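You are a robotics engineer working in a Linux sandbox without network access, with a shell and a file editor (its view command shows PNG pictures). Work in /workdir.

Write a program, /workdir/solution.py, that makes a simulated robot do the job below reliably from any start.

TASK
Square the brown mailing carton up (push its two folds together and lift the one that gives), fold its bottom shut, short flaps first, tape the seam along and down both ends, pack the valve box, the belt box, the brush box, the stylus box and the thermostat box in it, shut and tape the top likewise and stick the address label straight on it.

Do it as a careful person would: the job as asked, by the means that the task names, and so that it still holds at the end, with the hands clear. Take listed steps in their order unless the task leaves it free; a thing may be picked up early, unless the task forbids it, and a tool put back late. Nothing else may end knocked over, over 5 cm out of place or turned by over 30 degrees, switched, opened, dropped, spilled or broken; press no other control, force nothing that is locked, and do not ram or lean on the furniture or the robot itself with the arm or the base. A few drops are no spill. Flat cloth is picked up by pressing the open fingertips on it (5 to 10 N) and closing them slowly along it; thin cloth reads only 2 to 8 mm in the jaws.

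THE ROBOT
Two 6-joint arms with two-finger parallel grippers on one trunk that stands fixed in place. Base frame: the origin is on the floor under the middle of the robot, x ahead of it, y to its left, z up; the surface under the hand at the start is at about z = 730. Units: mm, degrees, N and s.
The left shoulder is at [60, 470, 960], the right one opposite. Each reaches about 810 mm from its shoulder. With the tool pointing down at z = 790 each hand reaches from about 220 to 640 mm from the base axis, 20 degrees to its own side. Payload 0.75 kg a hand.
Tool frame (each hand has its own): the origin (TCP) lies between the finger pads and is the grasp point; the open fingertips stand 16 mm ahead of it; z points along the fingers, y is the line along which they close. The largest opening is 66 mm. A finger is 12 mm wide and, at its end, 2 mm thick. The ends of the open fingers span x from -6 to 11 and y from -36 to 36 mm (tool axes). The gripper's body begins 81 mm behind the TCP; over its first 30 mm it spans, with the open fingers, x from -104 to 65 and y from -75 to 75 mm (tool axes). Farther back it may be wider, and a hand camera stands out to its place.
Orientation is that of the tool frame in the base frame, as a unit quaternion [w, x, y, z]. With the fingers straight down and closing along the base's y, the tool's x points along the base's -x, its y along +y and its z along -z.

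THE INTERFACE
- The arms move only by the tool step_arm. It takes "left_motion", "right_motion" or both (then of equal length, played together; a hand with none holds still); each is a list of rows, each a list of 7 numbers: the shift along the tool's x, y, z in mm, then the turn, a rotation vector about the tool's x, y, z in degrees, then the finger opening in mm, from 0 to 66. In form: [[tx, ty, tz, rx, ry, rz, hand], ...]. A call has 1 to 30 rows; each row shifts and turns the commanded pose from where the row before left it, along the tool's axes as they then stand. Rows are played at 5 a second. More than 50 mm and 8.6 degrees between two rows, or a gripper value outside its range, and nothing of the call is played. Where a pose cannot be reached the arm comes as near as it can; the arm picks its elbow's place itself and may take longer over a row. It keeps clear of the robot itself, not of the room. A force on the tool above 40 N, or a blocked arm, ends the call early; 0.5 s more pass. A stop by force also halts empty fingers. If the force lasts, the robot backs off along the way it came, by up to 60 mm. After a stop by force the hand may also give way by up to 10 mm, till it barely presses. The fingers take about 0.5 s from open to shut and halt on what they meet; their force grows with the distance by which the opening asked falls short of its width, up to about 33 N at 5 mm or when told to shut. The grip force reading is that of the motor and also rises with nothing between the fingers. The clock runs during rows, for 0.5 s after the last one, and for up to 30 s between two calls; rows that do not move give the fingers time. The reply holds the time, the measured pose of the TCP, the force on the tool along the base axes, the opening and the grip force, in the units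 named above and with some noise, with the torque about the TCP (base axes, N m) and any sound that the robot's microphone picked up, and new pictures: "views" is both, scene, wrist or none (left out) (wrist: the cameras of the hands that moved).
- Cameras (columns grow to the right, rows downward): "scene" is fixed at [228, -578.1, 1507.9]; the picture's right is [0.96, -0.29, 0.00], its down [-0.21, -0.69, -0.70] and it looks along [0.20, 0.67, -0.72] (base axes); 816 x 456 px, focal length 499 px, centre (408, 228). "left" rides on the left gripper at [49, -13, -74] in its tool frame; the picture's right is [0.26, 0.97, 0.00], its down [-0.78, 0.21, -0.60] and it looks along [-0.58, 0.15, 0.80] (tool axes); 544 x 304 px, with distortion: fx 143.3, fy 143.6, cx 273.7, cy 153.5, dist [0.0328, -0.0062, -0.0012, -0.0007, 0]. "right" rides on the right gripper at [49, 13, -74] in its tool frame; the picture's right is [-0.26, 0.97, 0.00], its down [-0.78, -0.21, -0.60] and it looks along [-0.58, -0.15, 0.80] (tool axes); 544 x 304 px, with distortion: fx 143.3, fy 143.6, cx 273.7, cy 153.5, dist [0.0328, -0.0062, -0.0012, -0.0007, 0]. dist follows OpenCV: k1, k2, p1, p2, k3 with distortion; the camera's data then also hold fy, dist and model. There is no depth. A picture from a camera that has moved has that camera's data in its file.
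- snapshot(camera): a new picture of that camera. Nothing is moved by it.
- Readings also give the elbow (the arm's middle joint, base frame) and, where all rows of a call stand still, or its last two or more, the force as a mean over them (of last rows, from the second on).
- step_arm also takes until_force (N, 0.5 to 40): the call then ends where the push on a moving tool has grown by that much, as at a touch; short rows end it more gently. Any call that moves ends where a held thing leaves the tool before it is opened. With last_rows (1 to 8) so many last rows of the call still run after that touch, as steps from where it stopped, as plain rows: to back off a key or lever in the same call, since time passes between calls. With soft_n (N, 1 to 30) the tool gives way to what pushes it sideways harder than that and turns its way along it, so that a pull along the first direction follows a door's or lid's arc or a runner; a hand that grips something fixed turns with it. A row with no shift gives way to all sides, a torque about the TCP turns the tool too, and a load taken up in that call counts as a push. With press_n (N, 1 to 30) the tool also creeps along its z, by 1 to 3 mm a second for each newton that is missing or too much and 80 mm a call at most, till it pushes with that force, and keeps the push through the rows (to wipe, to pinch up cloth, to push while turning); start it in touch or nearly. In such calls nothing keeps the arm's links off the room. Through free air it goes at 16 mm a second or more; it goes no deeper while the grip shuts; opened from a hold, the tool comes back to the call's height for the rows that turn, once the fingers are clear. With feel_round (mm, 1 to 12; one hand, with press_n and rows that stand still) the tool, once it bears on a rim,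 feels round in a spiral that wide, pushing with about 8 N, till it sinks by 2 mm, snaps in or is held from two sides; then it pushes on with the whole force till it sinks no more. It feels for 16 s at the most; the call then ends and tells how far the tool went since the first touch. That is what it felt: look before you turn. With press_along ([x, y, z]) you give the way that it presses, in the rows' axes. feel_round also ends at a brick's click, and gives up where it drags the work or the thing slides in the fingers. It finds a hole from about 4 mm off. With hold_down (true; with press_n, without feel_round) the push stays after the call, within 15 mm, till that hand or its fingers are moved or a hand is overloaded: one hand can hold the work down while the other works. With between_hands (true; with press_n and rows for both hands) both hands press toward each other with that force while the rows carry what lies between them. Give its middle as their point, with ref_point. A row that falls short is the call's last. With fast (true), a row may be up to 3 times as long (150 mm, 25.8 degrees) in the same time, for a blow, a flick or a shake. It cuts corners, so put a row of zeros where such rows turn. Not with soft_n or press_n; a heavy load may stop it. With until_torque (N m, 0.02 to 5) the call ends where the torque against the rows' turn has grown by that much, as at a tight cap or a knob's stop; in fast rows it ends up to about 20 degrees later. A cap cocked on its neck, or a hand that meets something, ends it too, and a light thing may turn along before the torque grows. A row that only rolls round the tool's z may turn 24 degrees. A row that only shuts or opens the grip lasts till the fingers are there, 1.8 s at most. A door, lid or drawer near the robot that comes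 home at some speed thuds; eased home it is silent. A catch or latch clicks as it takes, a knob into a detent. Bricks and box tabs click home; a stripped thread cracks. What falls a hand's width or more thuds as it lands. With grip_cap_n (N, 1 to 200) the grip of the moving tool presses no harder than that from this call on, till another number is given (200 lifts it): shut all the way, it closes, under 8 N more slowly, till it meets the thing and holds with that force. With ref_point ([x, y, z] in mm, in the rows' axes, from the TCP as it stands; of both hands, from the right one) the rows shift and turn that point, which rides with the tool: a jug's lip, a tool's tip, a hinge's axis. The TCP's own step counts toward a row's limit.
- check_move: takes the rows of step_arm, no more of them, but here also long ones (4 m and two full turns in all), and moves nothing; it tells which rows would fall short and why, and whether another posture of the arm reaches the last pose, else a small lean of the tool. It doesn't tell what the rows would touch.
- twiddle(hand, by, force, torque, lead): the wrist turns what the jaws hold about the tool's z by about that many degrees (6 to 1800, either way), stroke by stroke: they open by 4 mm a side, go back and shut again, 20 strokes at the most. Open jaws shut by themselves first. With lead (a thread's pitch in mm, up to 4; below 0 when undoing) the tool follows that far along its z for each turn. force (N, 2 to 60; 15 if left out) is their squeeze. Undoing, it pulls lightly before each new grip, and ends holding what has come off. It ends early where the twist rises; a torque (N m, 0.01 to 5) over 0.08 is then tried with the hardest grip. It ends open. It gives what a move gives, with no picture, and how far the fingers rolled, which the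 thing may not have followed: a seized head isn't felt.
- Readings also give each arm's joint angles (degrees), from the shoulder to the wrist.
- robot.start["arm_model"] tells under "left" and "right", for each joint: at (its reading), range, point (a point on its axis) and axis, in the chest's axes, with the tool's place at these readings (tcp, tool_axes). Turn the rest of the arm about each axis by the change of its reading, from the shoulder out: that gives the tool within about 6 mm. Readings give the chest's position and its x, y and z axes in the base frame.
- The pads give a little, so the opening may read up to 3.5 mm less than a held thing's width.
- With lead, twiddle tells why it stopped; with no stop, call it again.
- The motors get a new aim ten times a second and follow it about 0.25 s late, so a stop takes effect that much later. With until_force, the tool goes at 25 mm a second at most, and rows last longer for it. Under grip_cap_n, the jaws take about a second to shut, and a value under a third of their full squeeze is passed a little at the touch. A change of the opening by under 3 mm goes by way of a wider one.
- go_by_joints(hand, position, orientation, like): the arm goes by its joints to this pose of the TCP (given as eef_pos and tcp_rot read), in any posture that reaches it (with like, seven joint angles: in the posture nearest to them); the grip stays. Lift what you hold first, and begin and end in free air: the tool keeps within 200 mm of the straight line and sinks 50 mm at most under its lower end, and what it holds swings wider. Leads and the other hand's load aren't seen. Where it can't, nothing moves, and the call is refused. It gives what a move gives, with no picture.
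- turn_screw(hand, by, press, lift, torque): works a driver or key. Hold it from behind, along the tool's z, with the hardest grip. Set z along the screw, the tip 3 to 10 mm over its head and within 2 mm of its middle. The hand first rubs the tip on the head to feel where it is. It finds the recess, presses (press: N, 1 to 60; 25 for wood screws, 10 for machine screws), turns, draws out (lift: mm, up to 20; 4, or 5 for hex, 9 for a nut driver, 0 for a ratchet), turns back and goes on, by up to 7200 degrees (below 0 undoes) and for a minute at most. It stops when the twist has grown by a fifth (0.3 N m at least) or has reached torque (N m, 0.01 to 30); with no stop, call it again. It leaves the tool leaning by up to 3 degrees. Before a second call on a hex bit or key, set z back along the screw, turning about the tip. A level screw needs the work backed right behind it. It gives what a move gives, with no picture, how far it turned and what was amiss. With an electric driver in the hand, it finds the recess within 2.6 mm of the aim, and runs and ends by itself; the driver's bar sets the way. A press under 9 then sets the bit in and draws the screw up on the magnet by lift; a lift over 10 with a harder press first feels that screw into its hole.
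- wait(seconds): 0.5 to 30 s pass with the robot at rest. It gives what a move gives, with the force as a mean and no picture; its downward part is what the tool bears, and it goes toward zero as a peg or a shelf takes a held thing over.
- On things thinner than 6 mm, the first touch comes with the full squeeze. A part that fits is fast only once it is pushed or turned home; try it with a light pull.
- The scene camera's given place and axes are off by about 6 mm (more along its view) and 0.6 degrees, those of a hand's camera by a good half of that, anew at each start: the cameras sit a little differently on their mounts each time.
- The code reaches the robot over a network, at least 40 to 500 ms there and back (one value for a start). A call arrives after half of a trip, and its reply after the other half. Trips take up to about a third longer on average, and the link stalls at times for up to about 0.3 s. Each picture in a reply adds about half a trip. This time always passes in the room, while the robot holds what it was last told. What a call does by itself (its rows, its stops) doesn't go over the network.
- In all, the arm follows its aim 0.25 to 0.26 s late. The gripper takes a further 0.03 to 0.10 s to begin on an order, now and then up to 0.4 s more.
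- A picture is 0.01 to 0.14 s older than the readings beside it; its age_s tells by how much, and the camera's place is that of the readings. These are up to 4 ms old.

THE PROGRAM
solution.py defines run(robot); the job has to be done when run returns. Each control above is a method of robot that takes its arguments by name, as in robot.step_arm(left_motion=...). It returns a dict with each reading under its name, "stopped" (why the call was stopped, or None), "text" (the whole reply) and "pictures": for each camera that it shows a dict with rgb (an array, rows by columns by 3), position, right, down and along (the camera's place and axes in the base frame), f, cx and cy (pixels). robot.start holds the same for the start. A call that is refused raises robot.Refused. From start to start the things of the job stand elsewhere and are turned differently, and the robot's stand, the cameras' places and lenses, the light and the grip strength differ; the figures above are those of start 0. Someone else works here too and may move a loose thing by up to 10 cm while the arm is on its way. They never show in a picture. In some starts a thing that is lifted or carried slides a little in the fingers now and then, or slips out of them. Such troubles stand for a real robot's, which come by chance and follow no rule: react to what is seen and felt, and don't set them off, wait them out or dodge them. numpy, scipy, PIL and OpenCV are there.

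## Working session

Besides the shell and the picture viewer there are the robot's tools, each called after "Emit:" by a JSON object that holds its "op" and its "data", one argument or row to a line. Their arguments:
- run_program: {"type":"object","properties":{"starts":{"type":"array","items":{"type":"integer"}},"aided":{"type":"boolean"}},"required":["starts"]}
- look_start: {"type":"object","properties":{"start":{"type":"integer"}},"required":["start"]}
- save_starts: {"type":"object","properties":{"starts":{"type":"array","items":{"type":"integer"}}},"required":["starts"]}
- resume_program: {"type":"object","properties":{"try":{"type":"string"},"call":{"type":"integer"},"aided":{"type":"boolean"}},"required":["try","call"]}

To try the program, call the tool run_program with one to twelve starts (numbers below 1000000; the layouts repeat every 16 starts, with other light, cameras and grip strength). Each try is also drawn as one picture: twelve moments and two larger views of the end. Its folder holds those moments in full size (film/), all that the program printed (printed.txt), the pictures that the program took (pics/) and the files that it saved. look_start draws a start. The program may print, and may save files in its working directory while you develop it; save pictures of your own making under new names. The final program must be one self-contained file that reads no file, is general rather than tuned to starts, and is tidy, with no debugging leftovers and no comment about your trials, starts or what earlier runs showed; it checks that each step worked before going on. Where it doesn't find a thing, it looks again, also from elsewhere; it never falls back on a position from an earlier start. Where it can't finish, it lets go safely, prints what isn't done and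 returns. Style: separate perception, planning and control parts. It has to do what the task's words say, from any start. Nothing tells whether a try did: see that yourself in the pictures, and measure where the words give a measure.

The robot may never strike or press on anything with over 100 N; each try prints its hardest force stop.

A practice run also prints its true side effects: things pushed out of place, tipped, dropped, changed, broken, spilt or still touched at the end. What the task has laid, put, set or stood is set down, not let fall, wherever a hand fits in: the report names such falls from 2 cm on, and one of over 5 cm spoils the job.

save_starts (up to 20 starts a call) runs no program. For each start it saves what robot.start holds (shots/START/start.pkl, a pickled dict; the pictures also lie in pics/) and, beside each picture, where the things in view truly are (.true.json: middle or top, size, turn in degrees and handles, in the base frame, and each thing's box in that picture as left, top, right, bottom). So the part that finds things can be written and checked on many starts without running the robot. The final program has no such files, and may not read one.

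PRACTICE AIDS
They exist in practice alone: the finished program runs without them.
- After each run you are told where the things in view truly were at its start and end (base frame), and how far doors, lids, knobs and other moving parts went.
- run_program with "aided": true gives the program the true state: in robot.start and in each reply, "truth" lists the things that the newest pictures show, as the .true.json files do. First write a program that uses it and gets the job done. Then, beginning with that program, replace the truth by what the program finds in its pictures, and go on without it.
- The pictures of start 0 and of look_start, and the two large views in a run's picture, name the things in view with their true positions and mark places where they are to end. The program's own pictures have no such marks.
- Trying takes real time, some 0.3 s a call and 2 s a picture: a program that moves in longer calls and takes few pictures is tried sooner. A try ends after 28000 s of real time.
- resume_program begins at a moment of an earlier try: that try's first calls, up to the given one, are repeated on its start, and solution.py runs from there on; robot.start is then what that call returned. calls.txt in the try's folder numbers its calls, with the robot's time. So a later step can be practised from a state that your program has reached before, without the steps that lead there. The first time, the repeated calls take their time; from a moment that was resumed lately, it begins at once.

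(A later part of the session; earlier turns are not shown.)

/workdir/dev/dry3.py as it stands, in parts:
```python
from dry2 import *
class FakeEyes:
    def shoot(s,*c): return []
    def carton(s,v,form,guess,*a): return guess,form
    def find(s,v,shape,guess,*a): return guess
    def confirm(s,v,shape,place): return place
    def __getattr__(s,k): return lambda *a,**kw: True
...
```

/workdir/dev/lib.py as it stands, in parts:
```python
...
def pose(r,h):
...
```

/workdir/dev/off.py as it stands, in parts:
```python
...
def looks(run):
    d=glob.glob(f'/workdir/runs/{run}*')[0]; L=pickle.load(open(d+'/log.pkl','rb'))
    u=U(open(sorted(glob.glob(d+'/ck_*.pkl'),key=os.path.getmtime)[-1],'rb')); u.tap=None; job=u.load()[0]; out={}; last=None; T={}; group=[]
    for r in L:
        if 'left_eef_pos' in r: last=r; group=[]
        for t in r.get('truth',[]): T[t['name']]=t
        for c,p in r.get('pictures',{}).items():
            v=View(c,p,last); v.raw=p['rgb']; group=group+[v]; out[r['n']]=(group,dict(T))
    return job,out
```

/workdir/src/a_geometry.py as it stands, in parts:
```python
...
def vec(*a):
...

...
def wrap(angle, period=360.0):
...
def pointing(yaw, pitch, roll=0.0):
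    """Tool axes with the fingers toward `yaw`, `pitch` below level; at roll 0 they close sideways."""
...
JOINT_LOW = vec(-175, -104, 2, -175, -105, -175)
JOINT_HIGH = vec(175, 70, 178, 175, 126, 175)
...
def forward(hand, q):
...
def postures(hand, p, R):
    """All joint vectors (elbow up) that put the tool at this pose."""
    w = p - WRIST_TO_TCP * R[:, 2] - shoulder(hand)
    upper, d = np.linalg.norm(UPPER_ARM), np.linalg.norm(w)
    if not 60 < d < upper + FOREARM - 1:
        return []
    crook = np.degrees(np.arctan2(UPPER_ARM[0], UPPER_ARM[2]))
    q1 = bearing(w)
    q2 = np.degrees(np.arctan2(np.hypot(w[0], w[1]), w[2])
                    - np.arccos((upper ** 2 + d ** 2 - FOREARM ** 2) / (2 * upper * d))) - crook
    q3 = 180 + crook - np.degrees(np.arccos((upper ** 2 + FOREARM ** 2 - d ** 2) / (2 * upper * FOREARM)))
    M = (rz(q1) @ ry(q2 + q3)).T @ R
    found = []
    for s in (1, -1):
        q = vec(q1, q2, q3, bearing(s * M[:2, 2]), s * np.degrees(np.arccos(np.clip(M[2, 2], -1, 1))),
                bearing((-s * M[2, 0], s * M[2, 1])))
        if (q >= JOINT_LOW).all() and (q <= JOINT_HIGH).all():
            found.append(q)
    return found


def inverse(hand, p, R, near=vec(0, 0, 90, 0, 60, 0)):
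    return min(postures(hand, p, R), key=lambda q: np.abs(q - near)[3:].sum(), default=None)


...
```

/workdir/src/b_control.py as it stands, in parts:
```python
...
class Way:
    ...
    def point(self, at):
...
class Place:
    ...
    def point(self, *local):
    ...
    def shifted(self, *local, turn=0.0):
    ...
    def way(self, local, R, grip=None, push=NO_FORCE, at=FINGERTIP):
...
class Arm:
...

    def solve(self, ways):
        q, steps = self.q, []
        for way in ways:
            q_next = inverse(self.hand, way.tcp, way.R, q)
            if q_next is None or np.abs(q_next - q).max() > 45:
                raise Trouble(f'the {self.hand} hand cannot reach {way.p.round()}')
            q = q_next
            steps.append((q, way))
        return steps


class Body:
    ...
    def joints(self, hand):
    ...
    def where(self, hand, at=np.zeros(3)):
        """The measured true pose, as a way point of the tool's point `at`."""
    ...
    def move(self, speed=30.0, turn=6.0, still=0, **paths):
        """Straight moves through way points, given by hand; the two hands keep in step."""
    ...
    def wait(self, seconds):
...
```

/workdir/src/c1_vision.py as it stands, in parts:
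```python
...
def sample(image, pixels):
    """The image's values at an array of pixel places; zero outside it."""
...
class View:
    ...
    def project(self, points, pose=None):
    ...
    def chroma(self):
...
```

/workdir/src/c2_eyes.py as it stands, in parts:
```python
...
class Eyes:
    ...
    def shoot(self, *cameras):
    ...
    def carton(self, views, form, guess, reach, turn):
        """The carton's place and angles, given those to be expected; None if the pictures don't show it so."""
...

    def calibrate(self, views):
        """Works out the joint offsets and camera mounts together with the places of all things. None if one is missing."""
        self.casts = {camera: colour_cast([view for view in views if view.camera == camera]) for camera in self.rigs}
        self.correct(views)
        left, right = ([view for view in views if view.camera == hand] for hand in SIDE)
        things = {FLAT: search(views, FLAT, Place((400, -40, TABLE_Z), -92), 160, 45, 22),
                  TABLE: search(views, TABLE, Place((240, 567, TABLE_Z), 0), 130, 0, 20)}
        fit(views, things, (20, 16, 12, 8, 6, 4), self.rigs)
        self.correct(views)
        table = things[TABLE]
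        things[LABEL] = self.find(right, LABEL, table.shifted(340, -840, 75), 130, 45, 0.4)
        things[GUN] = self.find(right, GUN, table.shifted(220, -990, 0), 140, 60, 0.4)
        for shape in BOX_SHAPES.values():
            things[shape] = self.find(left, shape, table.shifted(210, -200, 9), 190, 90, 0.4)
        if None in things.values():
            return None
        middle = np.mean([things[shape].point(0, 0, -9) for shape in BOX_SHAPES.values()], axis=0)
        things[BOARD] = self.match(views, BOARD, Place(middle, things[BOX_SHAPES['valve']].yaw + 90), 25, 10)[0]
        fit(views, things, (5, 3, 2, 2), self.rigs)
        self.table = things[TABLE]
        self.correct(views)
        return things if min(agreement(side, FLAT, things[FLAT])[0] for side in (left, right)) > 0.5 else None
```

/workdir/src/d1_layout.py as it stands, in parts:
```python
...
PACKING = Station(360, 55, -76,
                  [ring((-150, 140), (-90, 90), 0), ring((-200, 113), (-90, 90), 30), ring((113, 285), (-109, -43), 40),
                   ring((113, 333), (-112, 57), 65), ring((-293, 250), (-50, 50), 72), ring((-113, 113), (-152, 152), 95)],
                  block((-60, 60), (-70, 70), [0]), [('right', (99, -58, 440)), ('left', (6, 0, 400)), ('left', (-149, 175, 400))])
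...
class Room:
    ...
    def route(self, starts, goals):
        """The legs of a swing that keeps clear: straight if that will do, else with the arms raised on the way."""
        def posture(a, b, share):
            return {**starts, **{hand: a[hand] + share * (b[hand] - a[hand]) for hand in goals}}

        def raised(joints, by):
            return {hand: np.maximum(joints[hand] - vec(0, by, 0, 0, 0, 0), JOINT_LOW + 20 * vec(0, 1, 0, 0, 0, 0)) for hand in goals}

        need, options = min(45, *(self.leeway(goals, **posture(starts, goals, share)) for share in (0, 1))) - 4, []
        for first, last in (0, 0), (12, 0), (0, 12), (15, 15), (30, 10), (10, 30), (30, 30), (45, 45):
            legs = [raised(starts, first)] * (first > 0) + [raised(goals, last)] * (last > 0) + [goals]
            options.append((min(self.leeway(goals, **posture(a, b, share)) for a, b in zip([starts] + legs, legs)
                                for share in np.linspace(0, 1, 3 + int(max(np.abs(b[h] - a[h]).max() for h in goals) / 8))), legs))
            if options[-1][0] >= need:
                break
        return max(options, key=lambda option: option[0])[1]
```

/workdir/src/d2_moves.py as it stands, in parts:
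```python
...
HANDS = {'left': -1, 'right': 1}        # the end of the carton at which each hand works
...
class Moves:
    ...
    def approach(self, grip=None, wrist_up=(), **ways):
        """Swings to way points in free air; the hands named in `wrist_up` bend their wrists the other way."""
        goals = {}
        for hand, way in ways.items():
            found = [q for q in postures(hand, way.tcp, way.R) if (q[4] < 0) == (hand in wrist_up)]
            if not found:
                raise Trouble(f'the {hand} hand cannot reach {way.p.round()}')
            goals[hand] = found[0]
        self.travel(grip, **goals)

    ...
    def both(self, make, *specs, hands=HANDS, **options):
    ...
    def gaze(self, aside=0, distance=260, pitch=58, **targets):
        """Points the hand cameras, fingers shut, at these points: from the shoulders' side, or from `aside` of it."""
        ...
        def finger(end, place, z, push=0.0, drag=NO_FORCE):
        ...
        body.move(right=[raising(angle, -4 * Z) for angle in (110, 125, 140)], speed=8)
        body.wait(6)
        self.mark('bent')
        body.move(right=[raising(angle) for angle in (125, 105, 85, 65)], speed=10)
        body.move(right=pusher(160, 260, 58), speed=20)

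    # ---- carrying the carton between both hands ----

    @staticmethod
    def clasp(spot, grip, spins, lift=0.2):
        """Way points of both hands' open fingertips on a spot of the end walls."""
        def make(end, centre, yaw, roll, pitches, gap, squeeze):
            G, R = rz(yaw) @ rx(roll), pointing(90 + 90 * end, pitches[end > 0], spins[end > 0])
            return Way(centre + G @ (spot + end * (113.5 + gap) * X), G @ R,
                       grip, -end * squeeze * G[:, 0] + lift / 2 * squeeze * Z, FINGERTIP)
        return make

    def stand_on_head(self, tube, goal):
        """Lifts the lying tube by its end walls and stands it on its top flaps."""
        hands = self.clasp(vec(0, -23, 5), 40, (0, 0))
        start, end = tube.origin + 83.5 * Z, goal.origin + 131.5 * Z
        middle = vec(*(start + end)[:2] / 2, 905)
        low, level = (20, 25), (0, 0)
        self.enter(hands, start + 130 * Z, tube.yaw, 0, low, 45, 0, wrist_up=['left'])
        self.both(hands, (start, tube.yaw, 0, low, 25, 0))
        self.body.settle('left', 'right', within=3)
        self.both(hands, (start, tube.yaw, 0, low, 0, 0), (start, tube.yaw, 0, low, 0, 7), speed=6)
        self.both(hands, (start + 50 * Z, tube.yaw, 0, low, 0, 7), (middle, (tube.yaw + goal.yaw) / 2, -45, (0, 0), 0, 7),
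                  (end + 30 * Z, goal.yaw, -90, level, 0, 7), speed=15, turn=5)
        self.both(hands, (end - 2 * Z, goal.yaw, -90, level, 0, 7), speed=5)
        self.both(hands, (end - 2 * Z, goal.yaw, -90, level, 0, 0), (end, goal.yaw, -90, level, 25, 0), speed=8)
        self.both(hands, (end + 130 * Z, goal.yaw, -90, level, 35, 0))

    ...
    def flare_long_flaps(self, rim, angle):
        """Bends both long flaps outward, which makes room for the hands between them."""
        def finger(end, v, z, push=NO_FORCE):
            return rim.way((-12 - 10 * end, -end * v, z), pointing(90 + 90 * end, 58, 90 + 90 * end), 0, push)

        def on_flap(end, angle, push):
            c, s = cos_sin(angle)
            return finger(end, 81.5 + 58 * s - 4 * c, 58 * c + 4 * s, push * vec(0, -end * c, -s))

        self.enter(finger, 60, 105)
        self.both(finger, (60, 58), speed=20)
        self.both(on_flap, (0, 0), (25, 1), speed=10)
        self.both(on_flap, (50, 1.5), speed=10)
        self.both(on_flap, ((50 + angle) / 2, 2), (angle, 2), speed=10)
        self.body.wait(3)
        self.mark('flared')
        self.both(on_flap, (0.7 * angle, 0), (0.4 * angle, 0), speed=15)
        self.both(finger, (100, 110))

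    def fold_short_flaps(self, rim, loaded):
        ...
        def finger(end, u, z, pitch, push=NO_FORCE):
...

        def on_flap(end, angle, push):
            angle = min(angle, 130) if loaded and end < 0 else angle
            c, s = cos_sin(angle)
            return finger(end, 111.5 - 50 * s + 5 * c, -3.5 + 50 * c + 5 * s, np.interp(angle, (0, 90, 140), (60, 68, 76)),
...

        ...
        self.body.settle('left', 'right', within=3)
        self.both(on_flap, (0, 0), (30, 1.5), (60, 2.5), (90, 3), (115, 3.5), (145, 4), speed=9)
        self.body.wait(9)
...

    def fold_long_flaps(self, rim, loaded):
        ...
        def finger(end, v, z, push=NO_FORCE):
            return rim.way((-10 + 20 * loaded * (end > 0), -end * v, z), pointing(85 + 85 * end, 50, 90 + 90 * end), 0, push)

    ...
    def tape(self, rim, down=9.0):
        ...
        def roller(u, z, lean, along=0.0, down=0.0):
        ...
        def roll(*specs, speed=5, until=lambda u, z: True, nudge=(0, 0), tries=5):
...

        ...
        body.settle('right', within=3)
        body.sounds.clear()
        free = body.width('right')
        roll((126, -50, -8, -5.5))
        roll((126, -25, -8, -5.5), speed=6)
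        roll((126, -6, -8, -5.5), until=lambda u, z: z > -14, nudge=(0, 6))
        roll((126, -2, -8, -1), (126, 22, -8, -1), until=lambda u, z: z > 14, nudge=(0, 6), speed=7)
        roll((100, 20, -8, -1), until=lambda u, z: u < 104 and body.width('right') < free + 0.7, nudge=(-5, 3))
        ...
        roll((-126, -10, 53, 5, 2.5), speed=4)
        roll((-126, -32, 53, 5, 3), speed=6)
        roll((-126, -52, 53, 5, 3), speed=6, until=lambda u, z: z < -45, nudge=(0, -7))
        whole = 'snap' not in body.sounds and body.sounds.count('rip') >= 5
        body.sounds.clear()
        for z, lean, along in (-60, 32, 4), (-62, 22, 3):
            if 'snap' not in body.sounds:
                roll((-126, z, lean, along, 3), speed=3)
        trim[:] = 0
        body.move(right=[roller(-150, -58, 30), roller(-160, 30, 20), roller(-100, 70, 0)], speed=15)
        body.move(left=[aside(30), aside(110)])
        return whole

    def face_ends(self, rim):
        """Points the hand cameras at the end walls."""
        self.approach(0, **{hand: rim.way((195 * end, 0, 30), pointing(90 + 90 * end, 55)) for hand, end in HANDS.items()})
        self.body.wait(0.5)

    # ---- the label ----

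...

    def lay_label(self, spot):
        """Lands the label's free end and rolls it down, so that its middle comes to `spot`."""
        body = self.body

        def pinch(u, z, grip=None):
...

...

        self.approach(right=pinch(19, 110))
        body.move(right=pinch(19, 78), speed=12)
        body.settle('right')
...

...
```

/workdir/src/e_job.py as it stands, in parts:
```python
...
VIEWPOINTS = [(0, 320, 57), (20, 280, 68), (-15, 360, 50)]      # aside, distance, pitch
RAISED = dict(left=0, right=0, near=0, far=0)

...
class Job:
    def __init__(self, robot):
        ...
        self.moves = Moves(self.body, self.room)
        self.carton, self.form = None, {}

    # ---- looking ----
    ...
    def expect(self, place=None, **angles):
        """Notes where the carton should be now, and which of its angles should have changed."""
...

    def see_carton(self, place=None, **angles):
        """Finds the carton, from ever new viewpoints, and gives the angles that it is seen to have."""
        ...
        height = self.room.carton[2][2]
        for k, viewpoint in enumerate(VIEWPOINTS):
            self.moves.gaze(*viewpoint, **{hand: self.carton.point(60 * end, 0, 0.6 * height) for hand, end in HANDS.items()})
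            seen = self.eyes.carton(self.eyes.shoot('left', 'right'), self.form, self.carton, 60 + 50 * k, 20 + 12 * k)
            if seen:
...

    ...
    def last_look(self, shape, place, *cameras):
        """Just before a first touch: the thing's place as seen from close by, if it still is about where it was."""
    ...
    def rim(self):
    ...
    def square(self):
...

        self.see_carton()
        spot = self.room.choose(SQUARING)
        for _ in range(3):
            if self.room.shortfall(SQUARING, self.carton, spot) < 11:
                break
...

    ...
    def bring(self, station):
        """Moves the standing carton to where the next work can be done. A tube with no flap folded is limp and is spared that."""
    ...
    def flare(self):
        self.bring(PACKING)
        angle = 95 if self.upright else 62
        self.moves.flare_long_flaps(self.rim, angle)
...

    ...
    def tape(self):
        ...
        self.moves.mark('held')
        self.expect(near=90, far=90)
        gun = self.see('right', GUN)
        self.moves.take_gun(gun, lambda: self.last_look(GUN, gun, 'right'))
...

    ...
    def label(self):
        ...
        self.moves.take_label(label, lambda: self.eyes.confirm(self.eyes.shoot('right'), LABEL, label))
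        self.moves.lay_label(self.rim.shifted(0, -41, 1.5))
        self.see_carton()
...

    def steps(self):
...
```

View /workdir/viz/m.png

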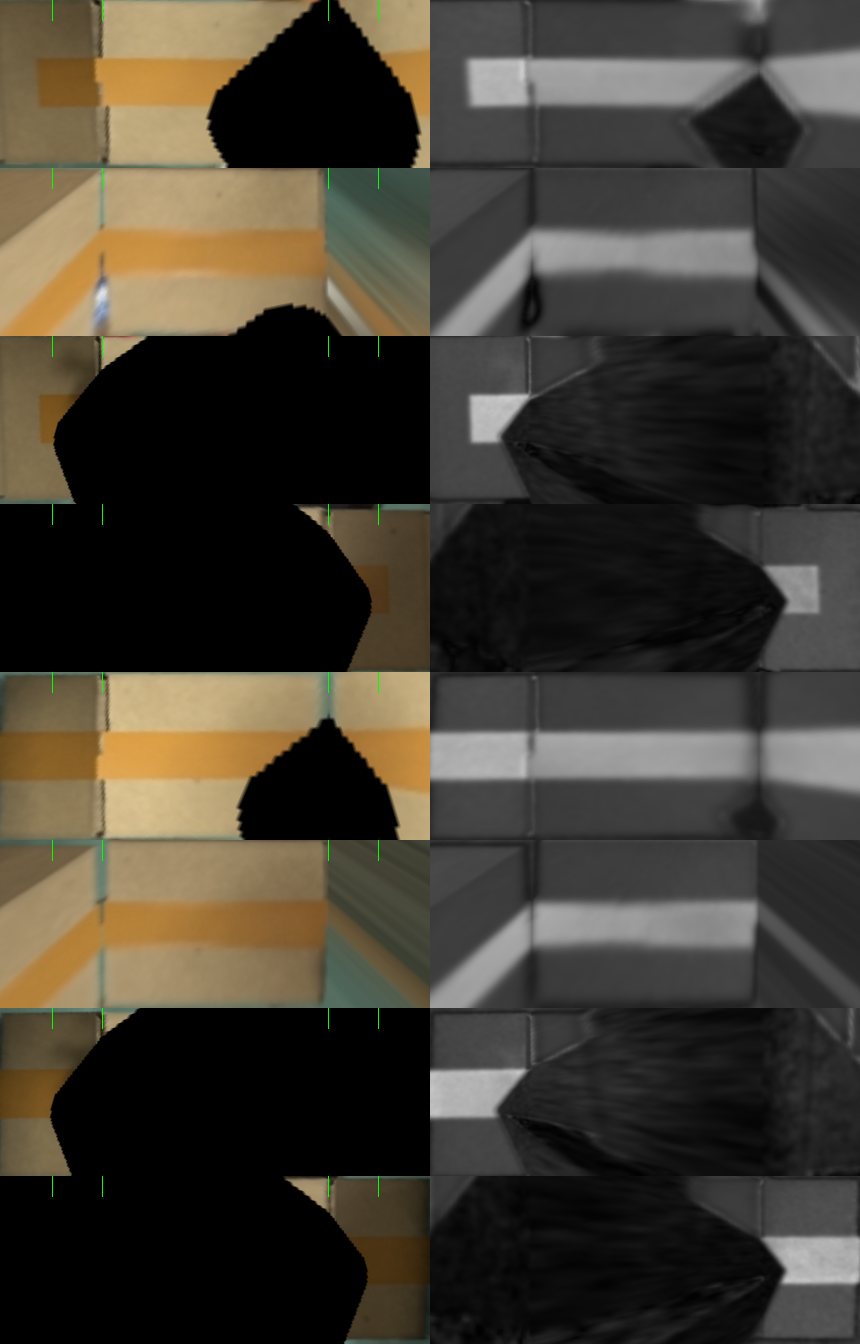

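```bash
cd /workdir; python3 - <<'E'
def sub(p,*pairs):
    s=open(p).read()
    for a,b in pairs:
        assert s.count(a)==1,(p,a,s.count(a)); s=s.replace(a,b)
    open(p,'w').write(s)
open('/workdir/dev/sub.py','w').write('''def sub(p,*pairs):
    p='/workdir/src/'+p if '/' not in p else p; s=open(p).read()
    for a,b in pairs:
        assert s.count(a)==1,(p,a,s.count(a)); s=s.replace(a,b)
    open(p,'w').write(s)
''')
sub('src/a_geometry.py',
('''    """All joint vectors (elbow up) that put the tool at this pose."""''','''    """All joint vectors (elbow up) that put the tool at this pose; the wrist's roll may lie beyond its stops."""'''),
('''        if (q >= JOINT_LOW).all() and (q <= JOINT_HIGH).all():''','''        if (q >= JOINT_LOW)[:5].all() and (q <= JOINT_HIGH)[:5].all():'''),
('''    return min(postures(hand, p, R), key=lambda q: np.abs(q - near)[3:].sum(), default=None)''',
'''    found = (vec(*q[:5], near[5] + wrap(q[5] - near[5])) for q in postures(hand, p, R))
    return min(found, key=lambda q: np.abs(q - near)[3:].sum(), default=None)'''))
sub('src/b_control.py',
('''    def solve(self, ways):
''','''    def within_stops(self, q):
        return vec(*q[:5], self.offset[5] + np.clip(q[5] - self.offset[5], -173, 173))

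    def solve(self, ways):
'''),
('''            q = q_next
            steps.append((q, way))''','''            q = self.within_stops(q_next)
            steps.append((q, way))'''))
sub('src/d1_layout.py',
('''        need, options = min(45, *(self.leeway(goals, **posture(starts, goals, share)) for share in (0, 1))) - 4, []
''','''        def spare(joints):
            """The leeway beyond what is asked, which grows with the distance from the swing's ends."""
            asked = (leeway + 0.25 * min(np.linalg.norm(forward(hand, joints[hand])[0] - forward(hand, end[hand])[0]) for hand in goals)
                     for end, leeway in ends)
            return self.leeway(goals, **joints) - min(42, *asked)

        ends, options = [(end, self.leeway(goals, **end)) for end in (starts, {**starts, **goals})], []
'''),
('''min(self.leeway(goals, **posture(a, b, share)) for a, b in zip([starts] + legs, legs)''','''min(spare(posture(a, b, share)) for a, b in zip([starts] + legs, legs)'''),
('''            if options[-1][0] >= need:''','''            if options[-1][0] >= -5:'''))
sub('src/d2_moves.py',
('''            goals[hand] = found[0]''','''            goals[hand] = self.body.arms[hand].within_stops(found[0])'''),
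('''            return rim.way((-12 - 10 * end, -end * v, z), pointing(90 + 90 * end, 58, 90 + 90 * end), 0, push)''',
'''            return rim.way((-12 - 20 * end, -end * v, z), pointing(90 + 90 * end, 48, 90 + 90 * end), 0, push)'''),
('''            return finger(end, 81.5 + 58 * s - 4 * c, 58 * c + 4 * s, push * vec(0, -end * c, -s))''','''            return finger(end, 81.5 + 60 * s - 4 * c, 60 * c + 4 * s, push * vec(0, -end * c, -s))'''),
('''        self.both(finger, (60, 58), speed=20)''','''        self.both(finger, (60, 60), speed=20)'''),
('''            angle = min(angle, 130) if loaded and end < 0 else angle
''','''            angle = min(angle, {-1: 130 if loaded else 145, 1: 154 if loaded else 158}[end])
'''),
('''(115, 3.5), (145, 4), speed=9)''','''(115, 3.5), (140, 4), (160, 4), speed=9)'''),
('''            return rim.way((-10 + 20 * loaded * (end > 0), -end * v, z), pointing(85 + 85 * end, 50, 90 + 90 * end), 0, push)''',
'''            R = pointing(max(170, 95 - rim.yaw), 50, 180) if end > 0 else pointing(0, 50)
            return rim.way((-10 + 20 * loaded * (end > 0), -end * v, z), R, 0, push)'''),
('''        roll((126, -25, -8, -5.5), speed=6)
        roll((126, -6''','''        roll((126, -25, -8, -5.5), speed=6)
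        body.sounds.clear()
        roll((126, -6'''),
('''        body.sounds.clear()
        free =''','''        free ='''),
('''        roll((-126, -32, 53, 5, 3), speed=6)
        roll((-126, -52, 53, 5, 3), speed=6, until=lambda u, z: z < -45, nudge=(0, -7))
        whole = 'snap' not in body.sounds and body.sounds.count('rip') >= 5
        body.sounds.clear()
        for z, lean, along in (-60, 32, 4), (-62, 22, 3):
            if 'snap' not in body.sounds:
                roll((-126, z, lean, along, 3), speed=3)
        trim[:] = 0
        body.move(right=[roller(-150, -58, 30), roller(-160, 30, 20), roller(-100, 70, 0)], speed=15)
''','''        whole = 'snap' not in body.sounds and body.sounds.count('rip') >= 5
        roll((-126, -30, 53, 5, 3), speed=6)
        roll((-126, -50, 53, 5, 3), speed=6, until=lambda u, z: z < -42, nudge=(0, -7))
        trim[:] = 0
        body.move(right=roller(-126, -54, 32, 4, 3), speed=3, turn=4)
        body.move(right=[roller(-150, -52, 25), roller(-160, 30, 20), roller(-100, 70, 0)], speed=15)
'''),
('''    def face_ends(self, rim):
        """Points the hand cameras at the end walls."""
        self.approach(0, **{hand: rim.way((195 * end, 0, 30), pointing(90 + 90 * end, 55)) for hand, end in HANDS.items()})
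        self.body.wait(0.5)

''',''),
('''    def lay_label(self, spot):
        """Lands the label's free end and rolls it down, so that its middle comes to `spot`."""
        body = self.body
''','''    def lay_label(self, spot, last_look):
        """Lands the label's free end and rolls it down, so that its middle comes to `spot`."""
        body = self.body
'''),
('''        self.approach(right=pinch(19, 110))
''','''        self.approach(right=pinch(19, 130))
        spot = last_look()
'''))
sub('src/c2_eyes.py',
('''    def calibrate(self, views):''','''    @staticmethod
    def taped(views, rim):
        """The share of the seam, and of 35 mm down each end, that is seen to have the tape's deeper colour."""
        path = np.array([s for s in range(-148, 149, 4) if abs(abs(s) - 113.5) > 7], float)
        on_top = np.abs(path) < 113.5
        points = rim.origin + np.stack([path.clip(-113.5, 113.5), 0 * path, np.minimum(115 - np.abs(path), 1.5)], 1) @ rim.R.T
        normals = np.where(on_top[:, None], Z, np.sign(path)[:, None] * rim.R[:, 0])
        seen, taped = np.zeros((2, len(path)), bool)
        for view in views:
            pixels, sight = view.project(points + np.multiply.outer([-50, 0, 50], rim.R[:, 1])[:, None]), view.pose[0] - points
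            clear = (sample(view.clear, pixels[1]) > 0.99) & ((sight * normals).sum(1) > 0.2 * np.linalg.norm(sight, axis=1))
            near, middle, far = np.linalg.norm(sample(view.chroma().astype(np.float32), pixels), axis=2)
            seen |= clear
            taped |= clear & (middle > np.maximum(near, far) + 0.1)
        return taped.sum() / max(seen.sum(), 1)

    def calibrate(self, views):'''))
sub('src/e_job.py',
('''RAISED =''','''END_ON = [(35, 270, 45), (25, 300, 52), (40, 240, 45)]
RAISED ='''),
('''    def see_carton(self, place=None, **angles):''','''    def see_carton(self, place=None, viewpoints=VIEWPOINTS, hands=tuple(HANDS), **angles):'''),
('''        for k, viewpoint in enumerate(VIEWPOINTS):
            self.moves.gaze(*viewpoint, **{hand: self.carton.point(60 * end, 0, 0.6 * height) for hand, end in HANDS.items()})
            seen = self.eyes.carton(self.eyes.shoot('left', 'right'), self.form''','''        for k, viewpoint in enumerate(viewpoints):
            self.moves.gaze(*viewpoint, **{hand: self.carton.point(60 * HANDS[hand], 0, 0.6 * height) for hand in hands})
            self.views = self.eyes.shoot(*HANDS)
            seen = self.eyes.carton([view for view in self.views if view.camera in hands], self.form'''),
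('''        self.carton, self.form = None, {}
''','''        self.carton, self.form, self.views = None, {}, []
'''),
('''        self.see_carton()
        self.moves.face_ends(self.rim)
        self.eyes.shoot('left', 'right')
''','''        self.see_carton(viewpoints=END_ON)
        print('taped', self.eyes.taped(self.views, self.rim))
'''),
('''        self.bring(PACKING)
        label =''','''        def spot():
            self.see_carton(hands=['left'])
            return self.rim.shifted(0, -41, 1.5)

        self.bring(PACKING)
        label ='''),
('''        self.moves.lay_label(self.rim.shifted(0, -41, 1.5))''','''        self.moves.lay_label(self.rim.shifted(0, -41, 1.5), spot)'''),
('''        self.expect(near=90, far=90)
''','''        self.see_carton(hands=['right'], near=90, far=90)
'''))
E
cat dev/dry2.py | head -40
```

```text
import sys
from exp import *
def capsule(a,b,r):
    d=unit(b-a); e=unit(cross(d,V(.1,.2,1))); f=cross(d,e)
    return [a+(b-a)*t+r*k for t in (.1,.4,.7,.95) for k in (e,-e,f,-f)]
TIP=lambda g:np.array([(x,s*(g/2+y),z) for s in(1,-1) for x,y,z in((-6,1,16),(11,1,16),(-10,20,-45),(24,20,-45))],float)
GUNP=on_gun(np.vstack([drum(38,11,52,(4,54))[::3],block((-157,-25),(-28,-6),(14,44)),drum(141,-48,12,(2,56))[::8]]))
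class Rec(Body):
    def __init__(s):
        s.arms={h:Arm(h) for h in SIDE}; s.sounds=['rip']*9; s.log=[]; s.reply={}; s.t=0; s.tag=''
        for h,a in s.arms.items(): a.q=PARK[h]; a.aim=Way(*forward(h,a.q))
    def play(s,steps,still=0,**o):
        n=max(map(len,steps.values())); s.t+=(n+still)/5+.7; st=traceback.extract_stack(); swing=st[-2].name=='swing'
        fr=[f for f in st if f.filename.endswith(('moves.py','job.py','dry2.py','dry3.py')) and f.name not in('both','enter','approach','park','roll','play','travel')][-1]
        rec={}
        for h,a in s.arms.items():
            S=steps.get(h,[(a.q,a.aim)]); S=S+S[-1:]*(n-len(S)); P=[]; q0=a.q
            for q,w in S:
                if h in steps and w.grip is not None: a.grip=w.grip
                po,ax,p,R=chain(h,q); loc=np.vstack([HAND,TIP(a.grip)]+([GUNP] if h=='right' and a.load[0]>.4 else []))
                P.append(np.vstack([p+loc@R.T,capsule(po[2],po[3],28)]))
            a.q,a.aim=S[-1]; rec[h]=(np.array(P),np.array([q0]+[q for q,_ in S]),h in steps)
        s.log.append((s.tag,f'{fr.name}:{fr.lineno}',swing,rec,s.carton))
    def joints(s,h): return s.arms[h].q
    def width(s,h): return 22
    def force(s,h): return NO_FORCE
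    def wait(s,seconds): s.t+=seconds
def up(p,z): return p.shifted(0,0,z)
def sequence(b,W,flat,spot,pack,tape):
    m=Moves(b)
    def look(p,half,z,shape): b.carton=(p,shape); m.gaze(left=p.point(-half,0,z),right=p.point(half,0,z))
    B=lambda u,v,z:(V(-u,-v,0),V(u,v,z))
    b.carton=None; b.tag='slide'; look(flat,100,0,B(190,131,12))
    if flat.gap(spot)>5: m.slide_flat(flat,spot); look(spot,100,0,B(190,131,12))
    b.tag='square'; m.square_up(spot); t=spot.shifted(-85,0,0); look(t,113,100,B(118,131,167))
    b.tag='stand'; m.stand_on_head(t,pack); look(pack,113,120,B(113,83,263))
    for rim,loaded in ((182,False),(103,True)):
        b.tag=f'flaps{rim}'; r=up(pack,rim); m.flare_long_flaps(r); look(pack,113,rim*.6,B(113,150,rim+81))
        if loaded:
            for n in BOXES: b.tag='pack'; m.pack(n,up(W[BOX_SHAPES[n]],BOXES[n][2]),r)
```

```bash
cd /workdir/dev; python3 - <<'E'
from sub import sub
sub('e_job.py',('''        self.see_carton(hands=['right'], near=90, far=90)
''','''        self.expect(near=90, far=90)
        self.moves.gaze(*VIEWPOINTS[0], right=self.carton.point(60, 0, 0.6 * self.form['rim']))
        self.eyes.carton(self.eyes.shoot('right'), self.form, self.carton, 20, 10)
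'''))
sub('./dry3.py',('''    def carton(s,v,form,guess,*a): return guess,form
''','''    last=None
    def carton(s,v,form,guess,*a):
        k=tuple(v for n,v in form.items() if n!='skew'); big=k!=s.last and form.get('near',0) not in(0,90); s.last=k
        d=RNG.uniform(-1,1,3)*NOISE*((10,10,12) if big else (4,4,3)); return guess.shifted(d[0],d[1],0,turn=d[2]),form
'''),('class FakeEyes:','''RNG=np.random.default_rng(int(os.environ.get('SEED',0))); NOISE=float(os.environ.get('NOISE',0))
exp.print=print0=lambda *a,**k:None
class FakeEyes:'''),('from dry2 import *','from dry2 import *\nimport exp'))
E
(NOISE=1 python3 dry3.py 0 1 2 3 4 5 6 7 > /tmp/d1.txt 2>&1 &); NOISE=1 python3 dry3.py 8 9 10 11 12 13 14 15 > /tmp/d2.txt 2>&1; sleep 5; cat /tmp/d1.txt /tmp/d2.txt
```

```text
time 825.299999999999
square_carton_ square_up r:handle 1=8 4=8 7=8
square_carton_ square_up r:gun 2=6
fold_long_top_ fold_long_flaps r:slab 2=9 4=7
tape_top carry l:slab 4=12
stick_label_on carry l:slab 4=2
time 874.3999999999992
square_carton_ square_up r:gun 9=11
square_carton_ square_up r:handle 10=8
square_carton_ slide_flat~ l:q3 11=26
square_carton_ slide_flat l:q3 11=26
square_carton_ square_up l:board 12=11 15=7
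spread_long_to flare_long_flaps r:slab 12=11
fold_long_top_ fold_long_flaps r:slab 12=8 15=9
stick_label_on carry l:slab 12=10 14=8
tape_top carry l:slab 14=11
square_carton_ square_up l:box 15=6
```

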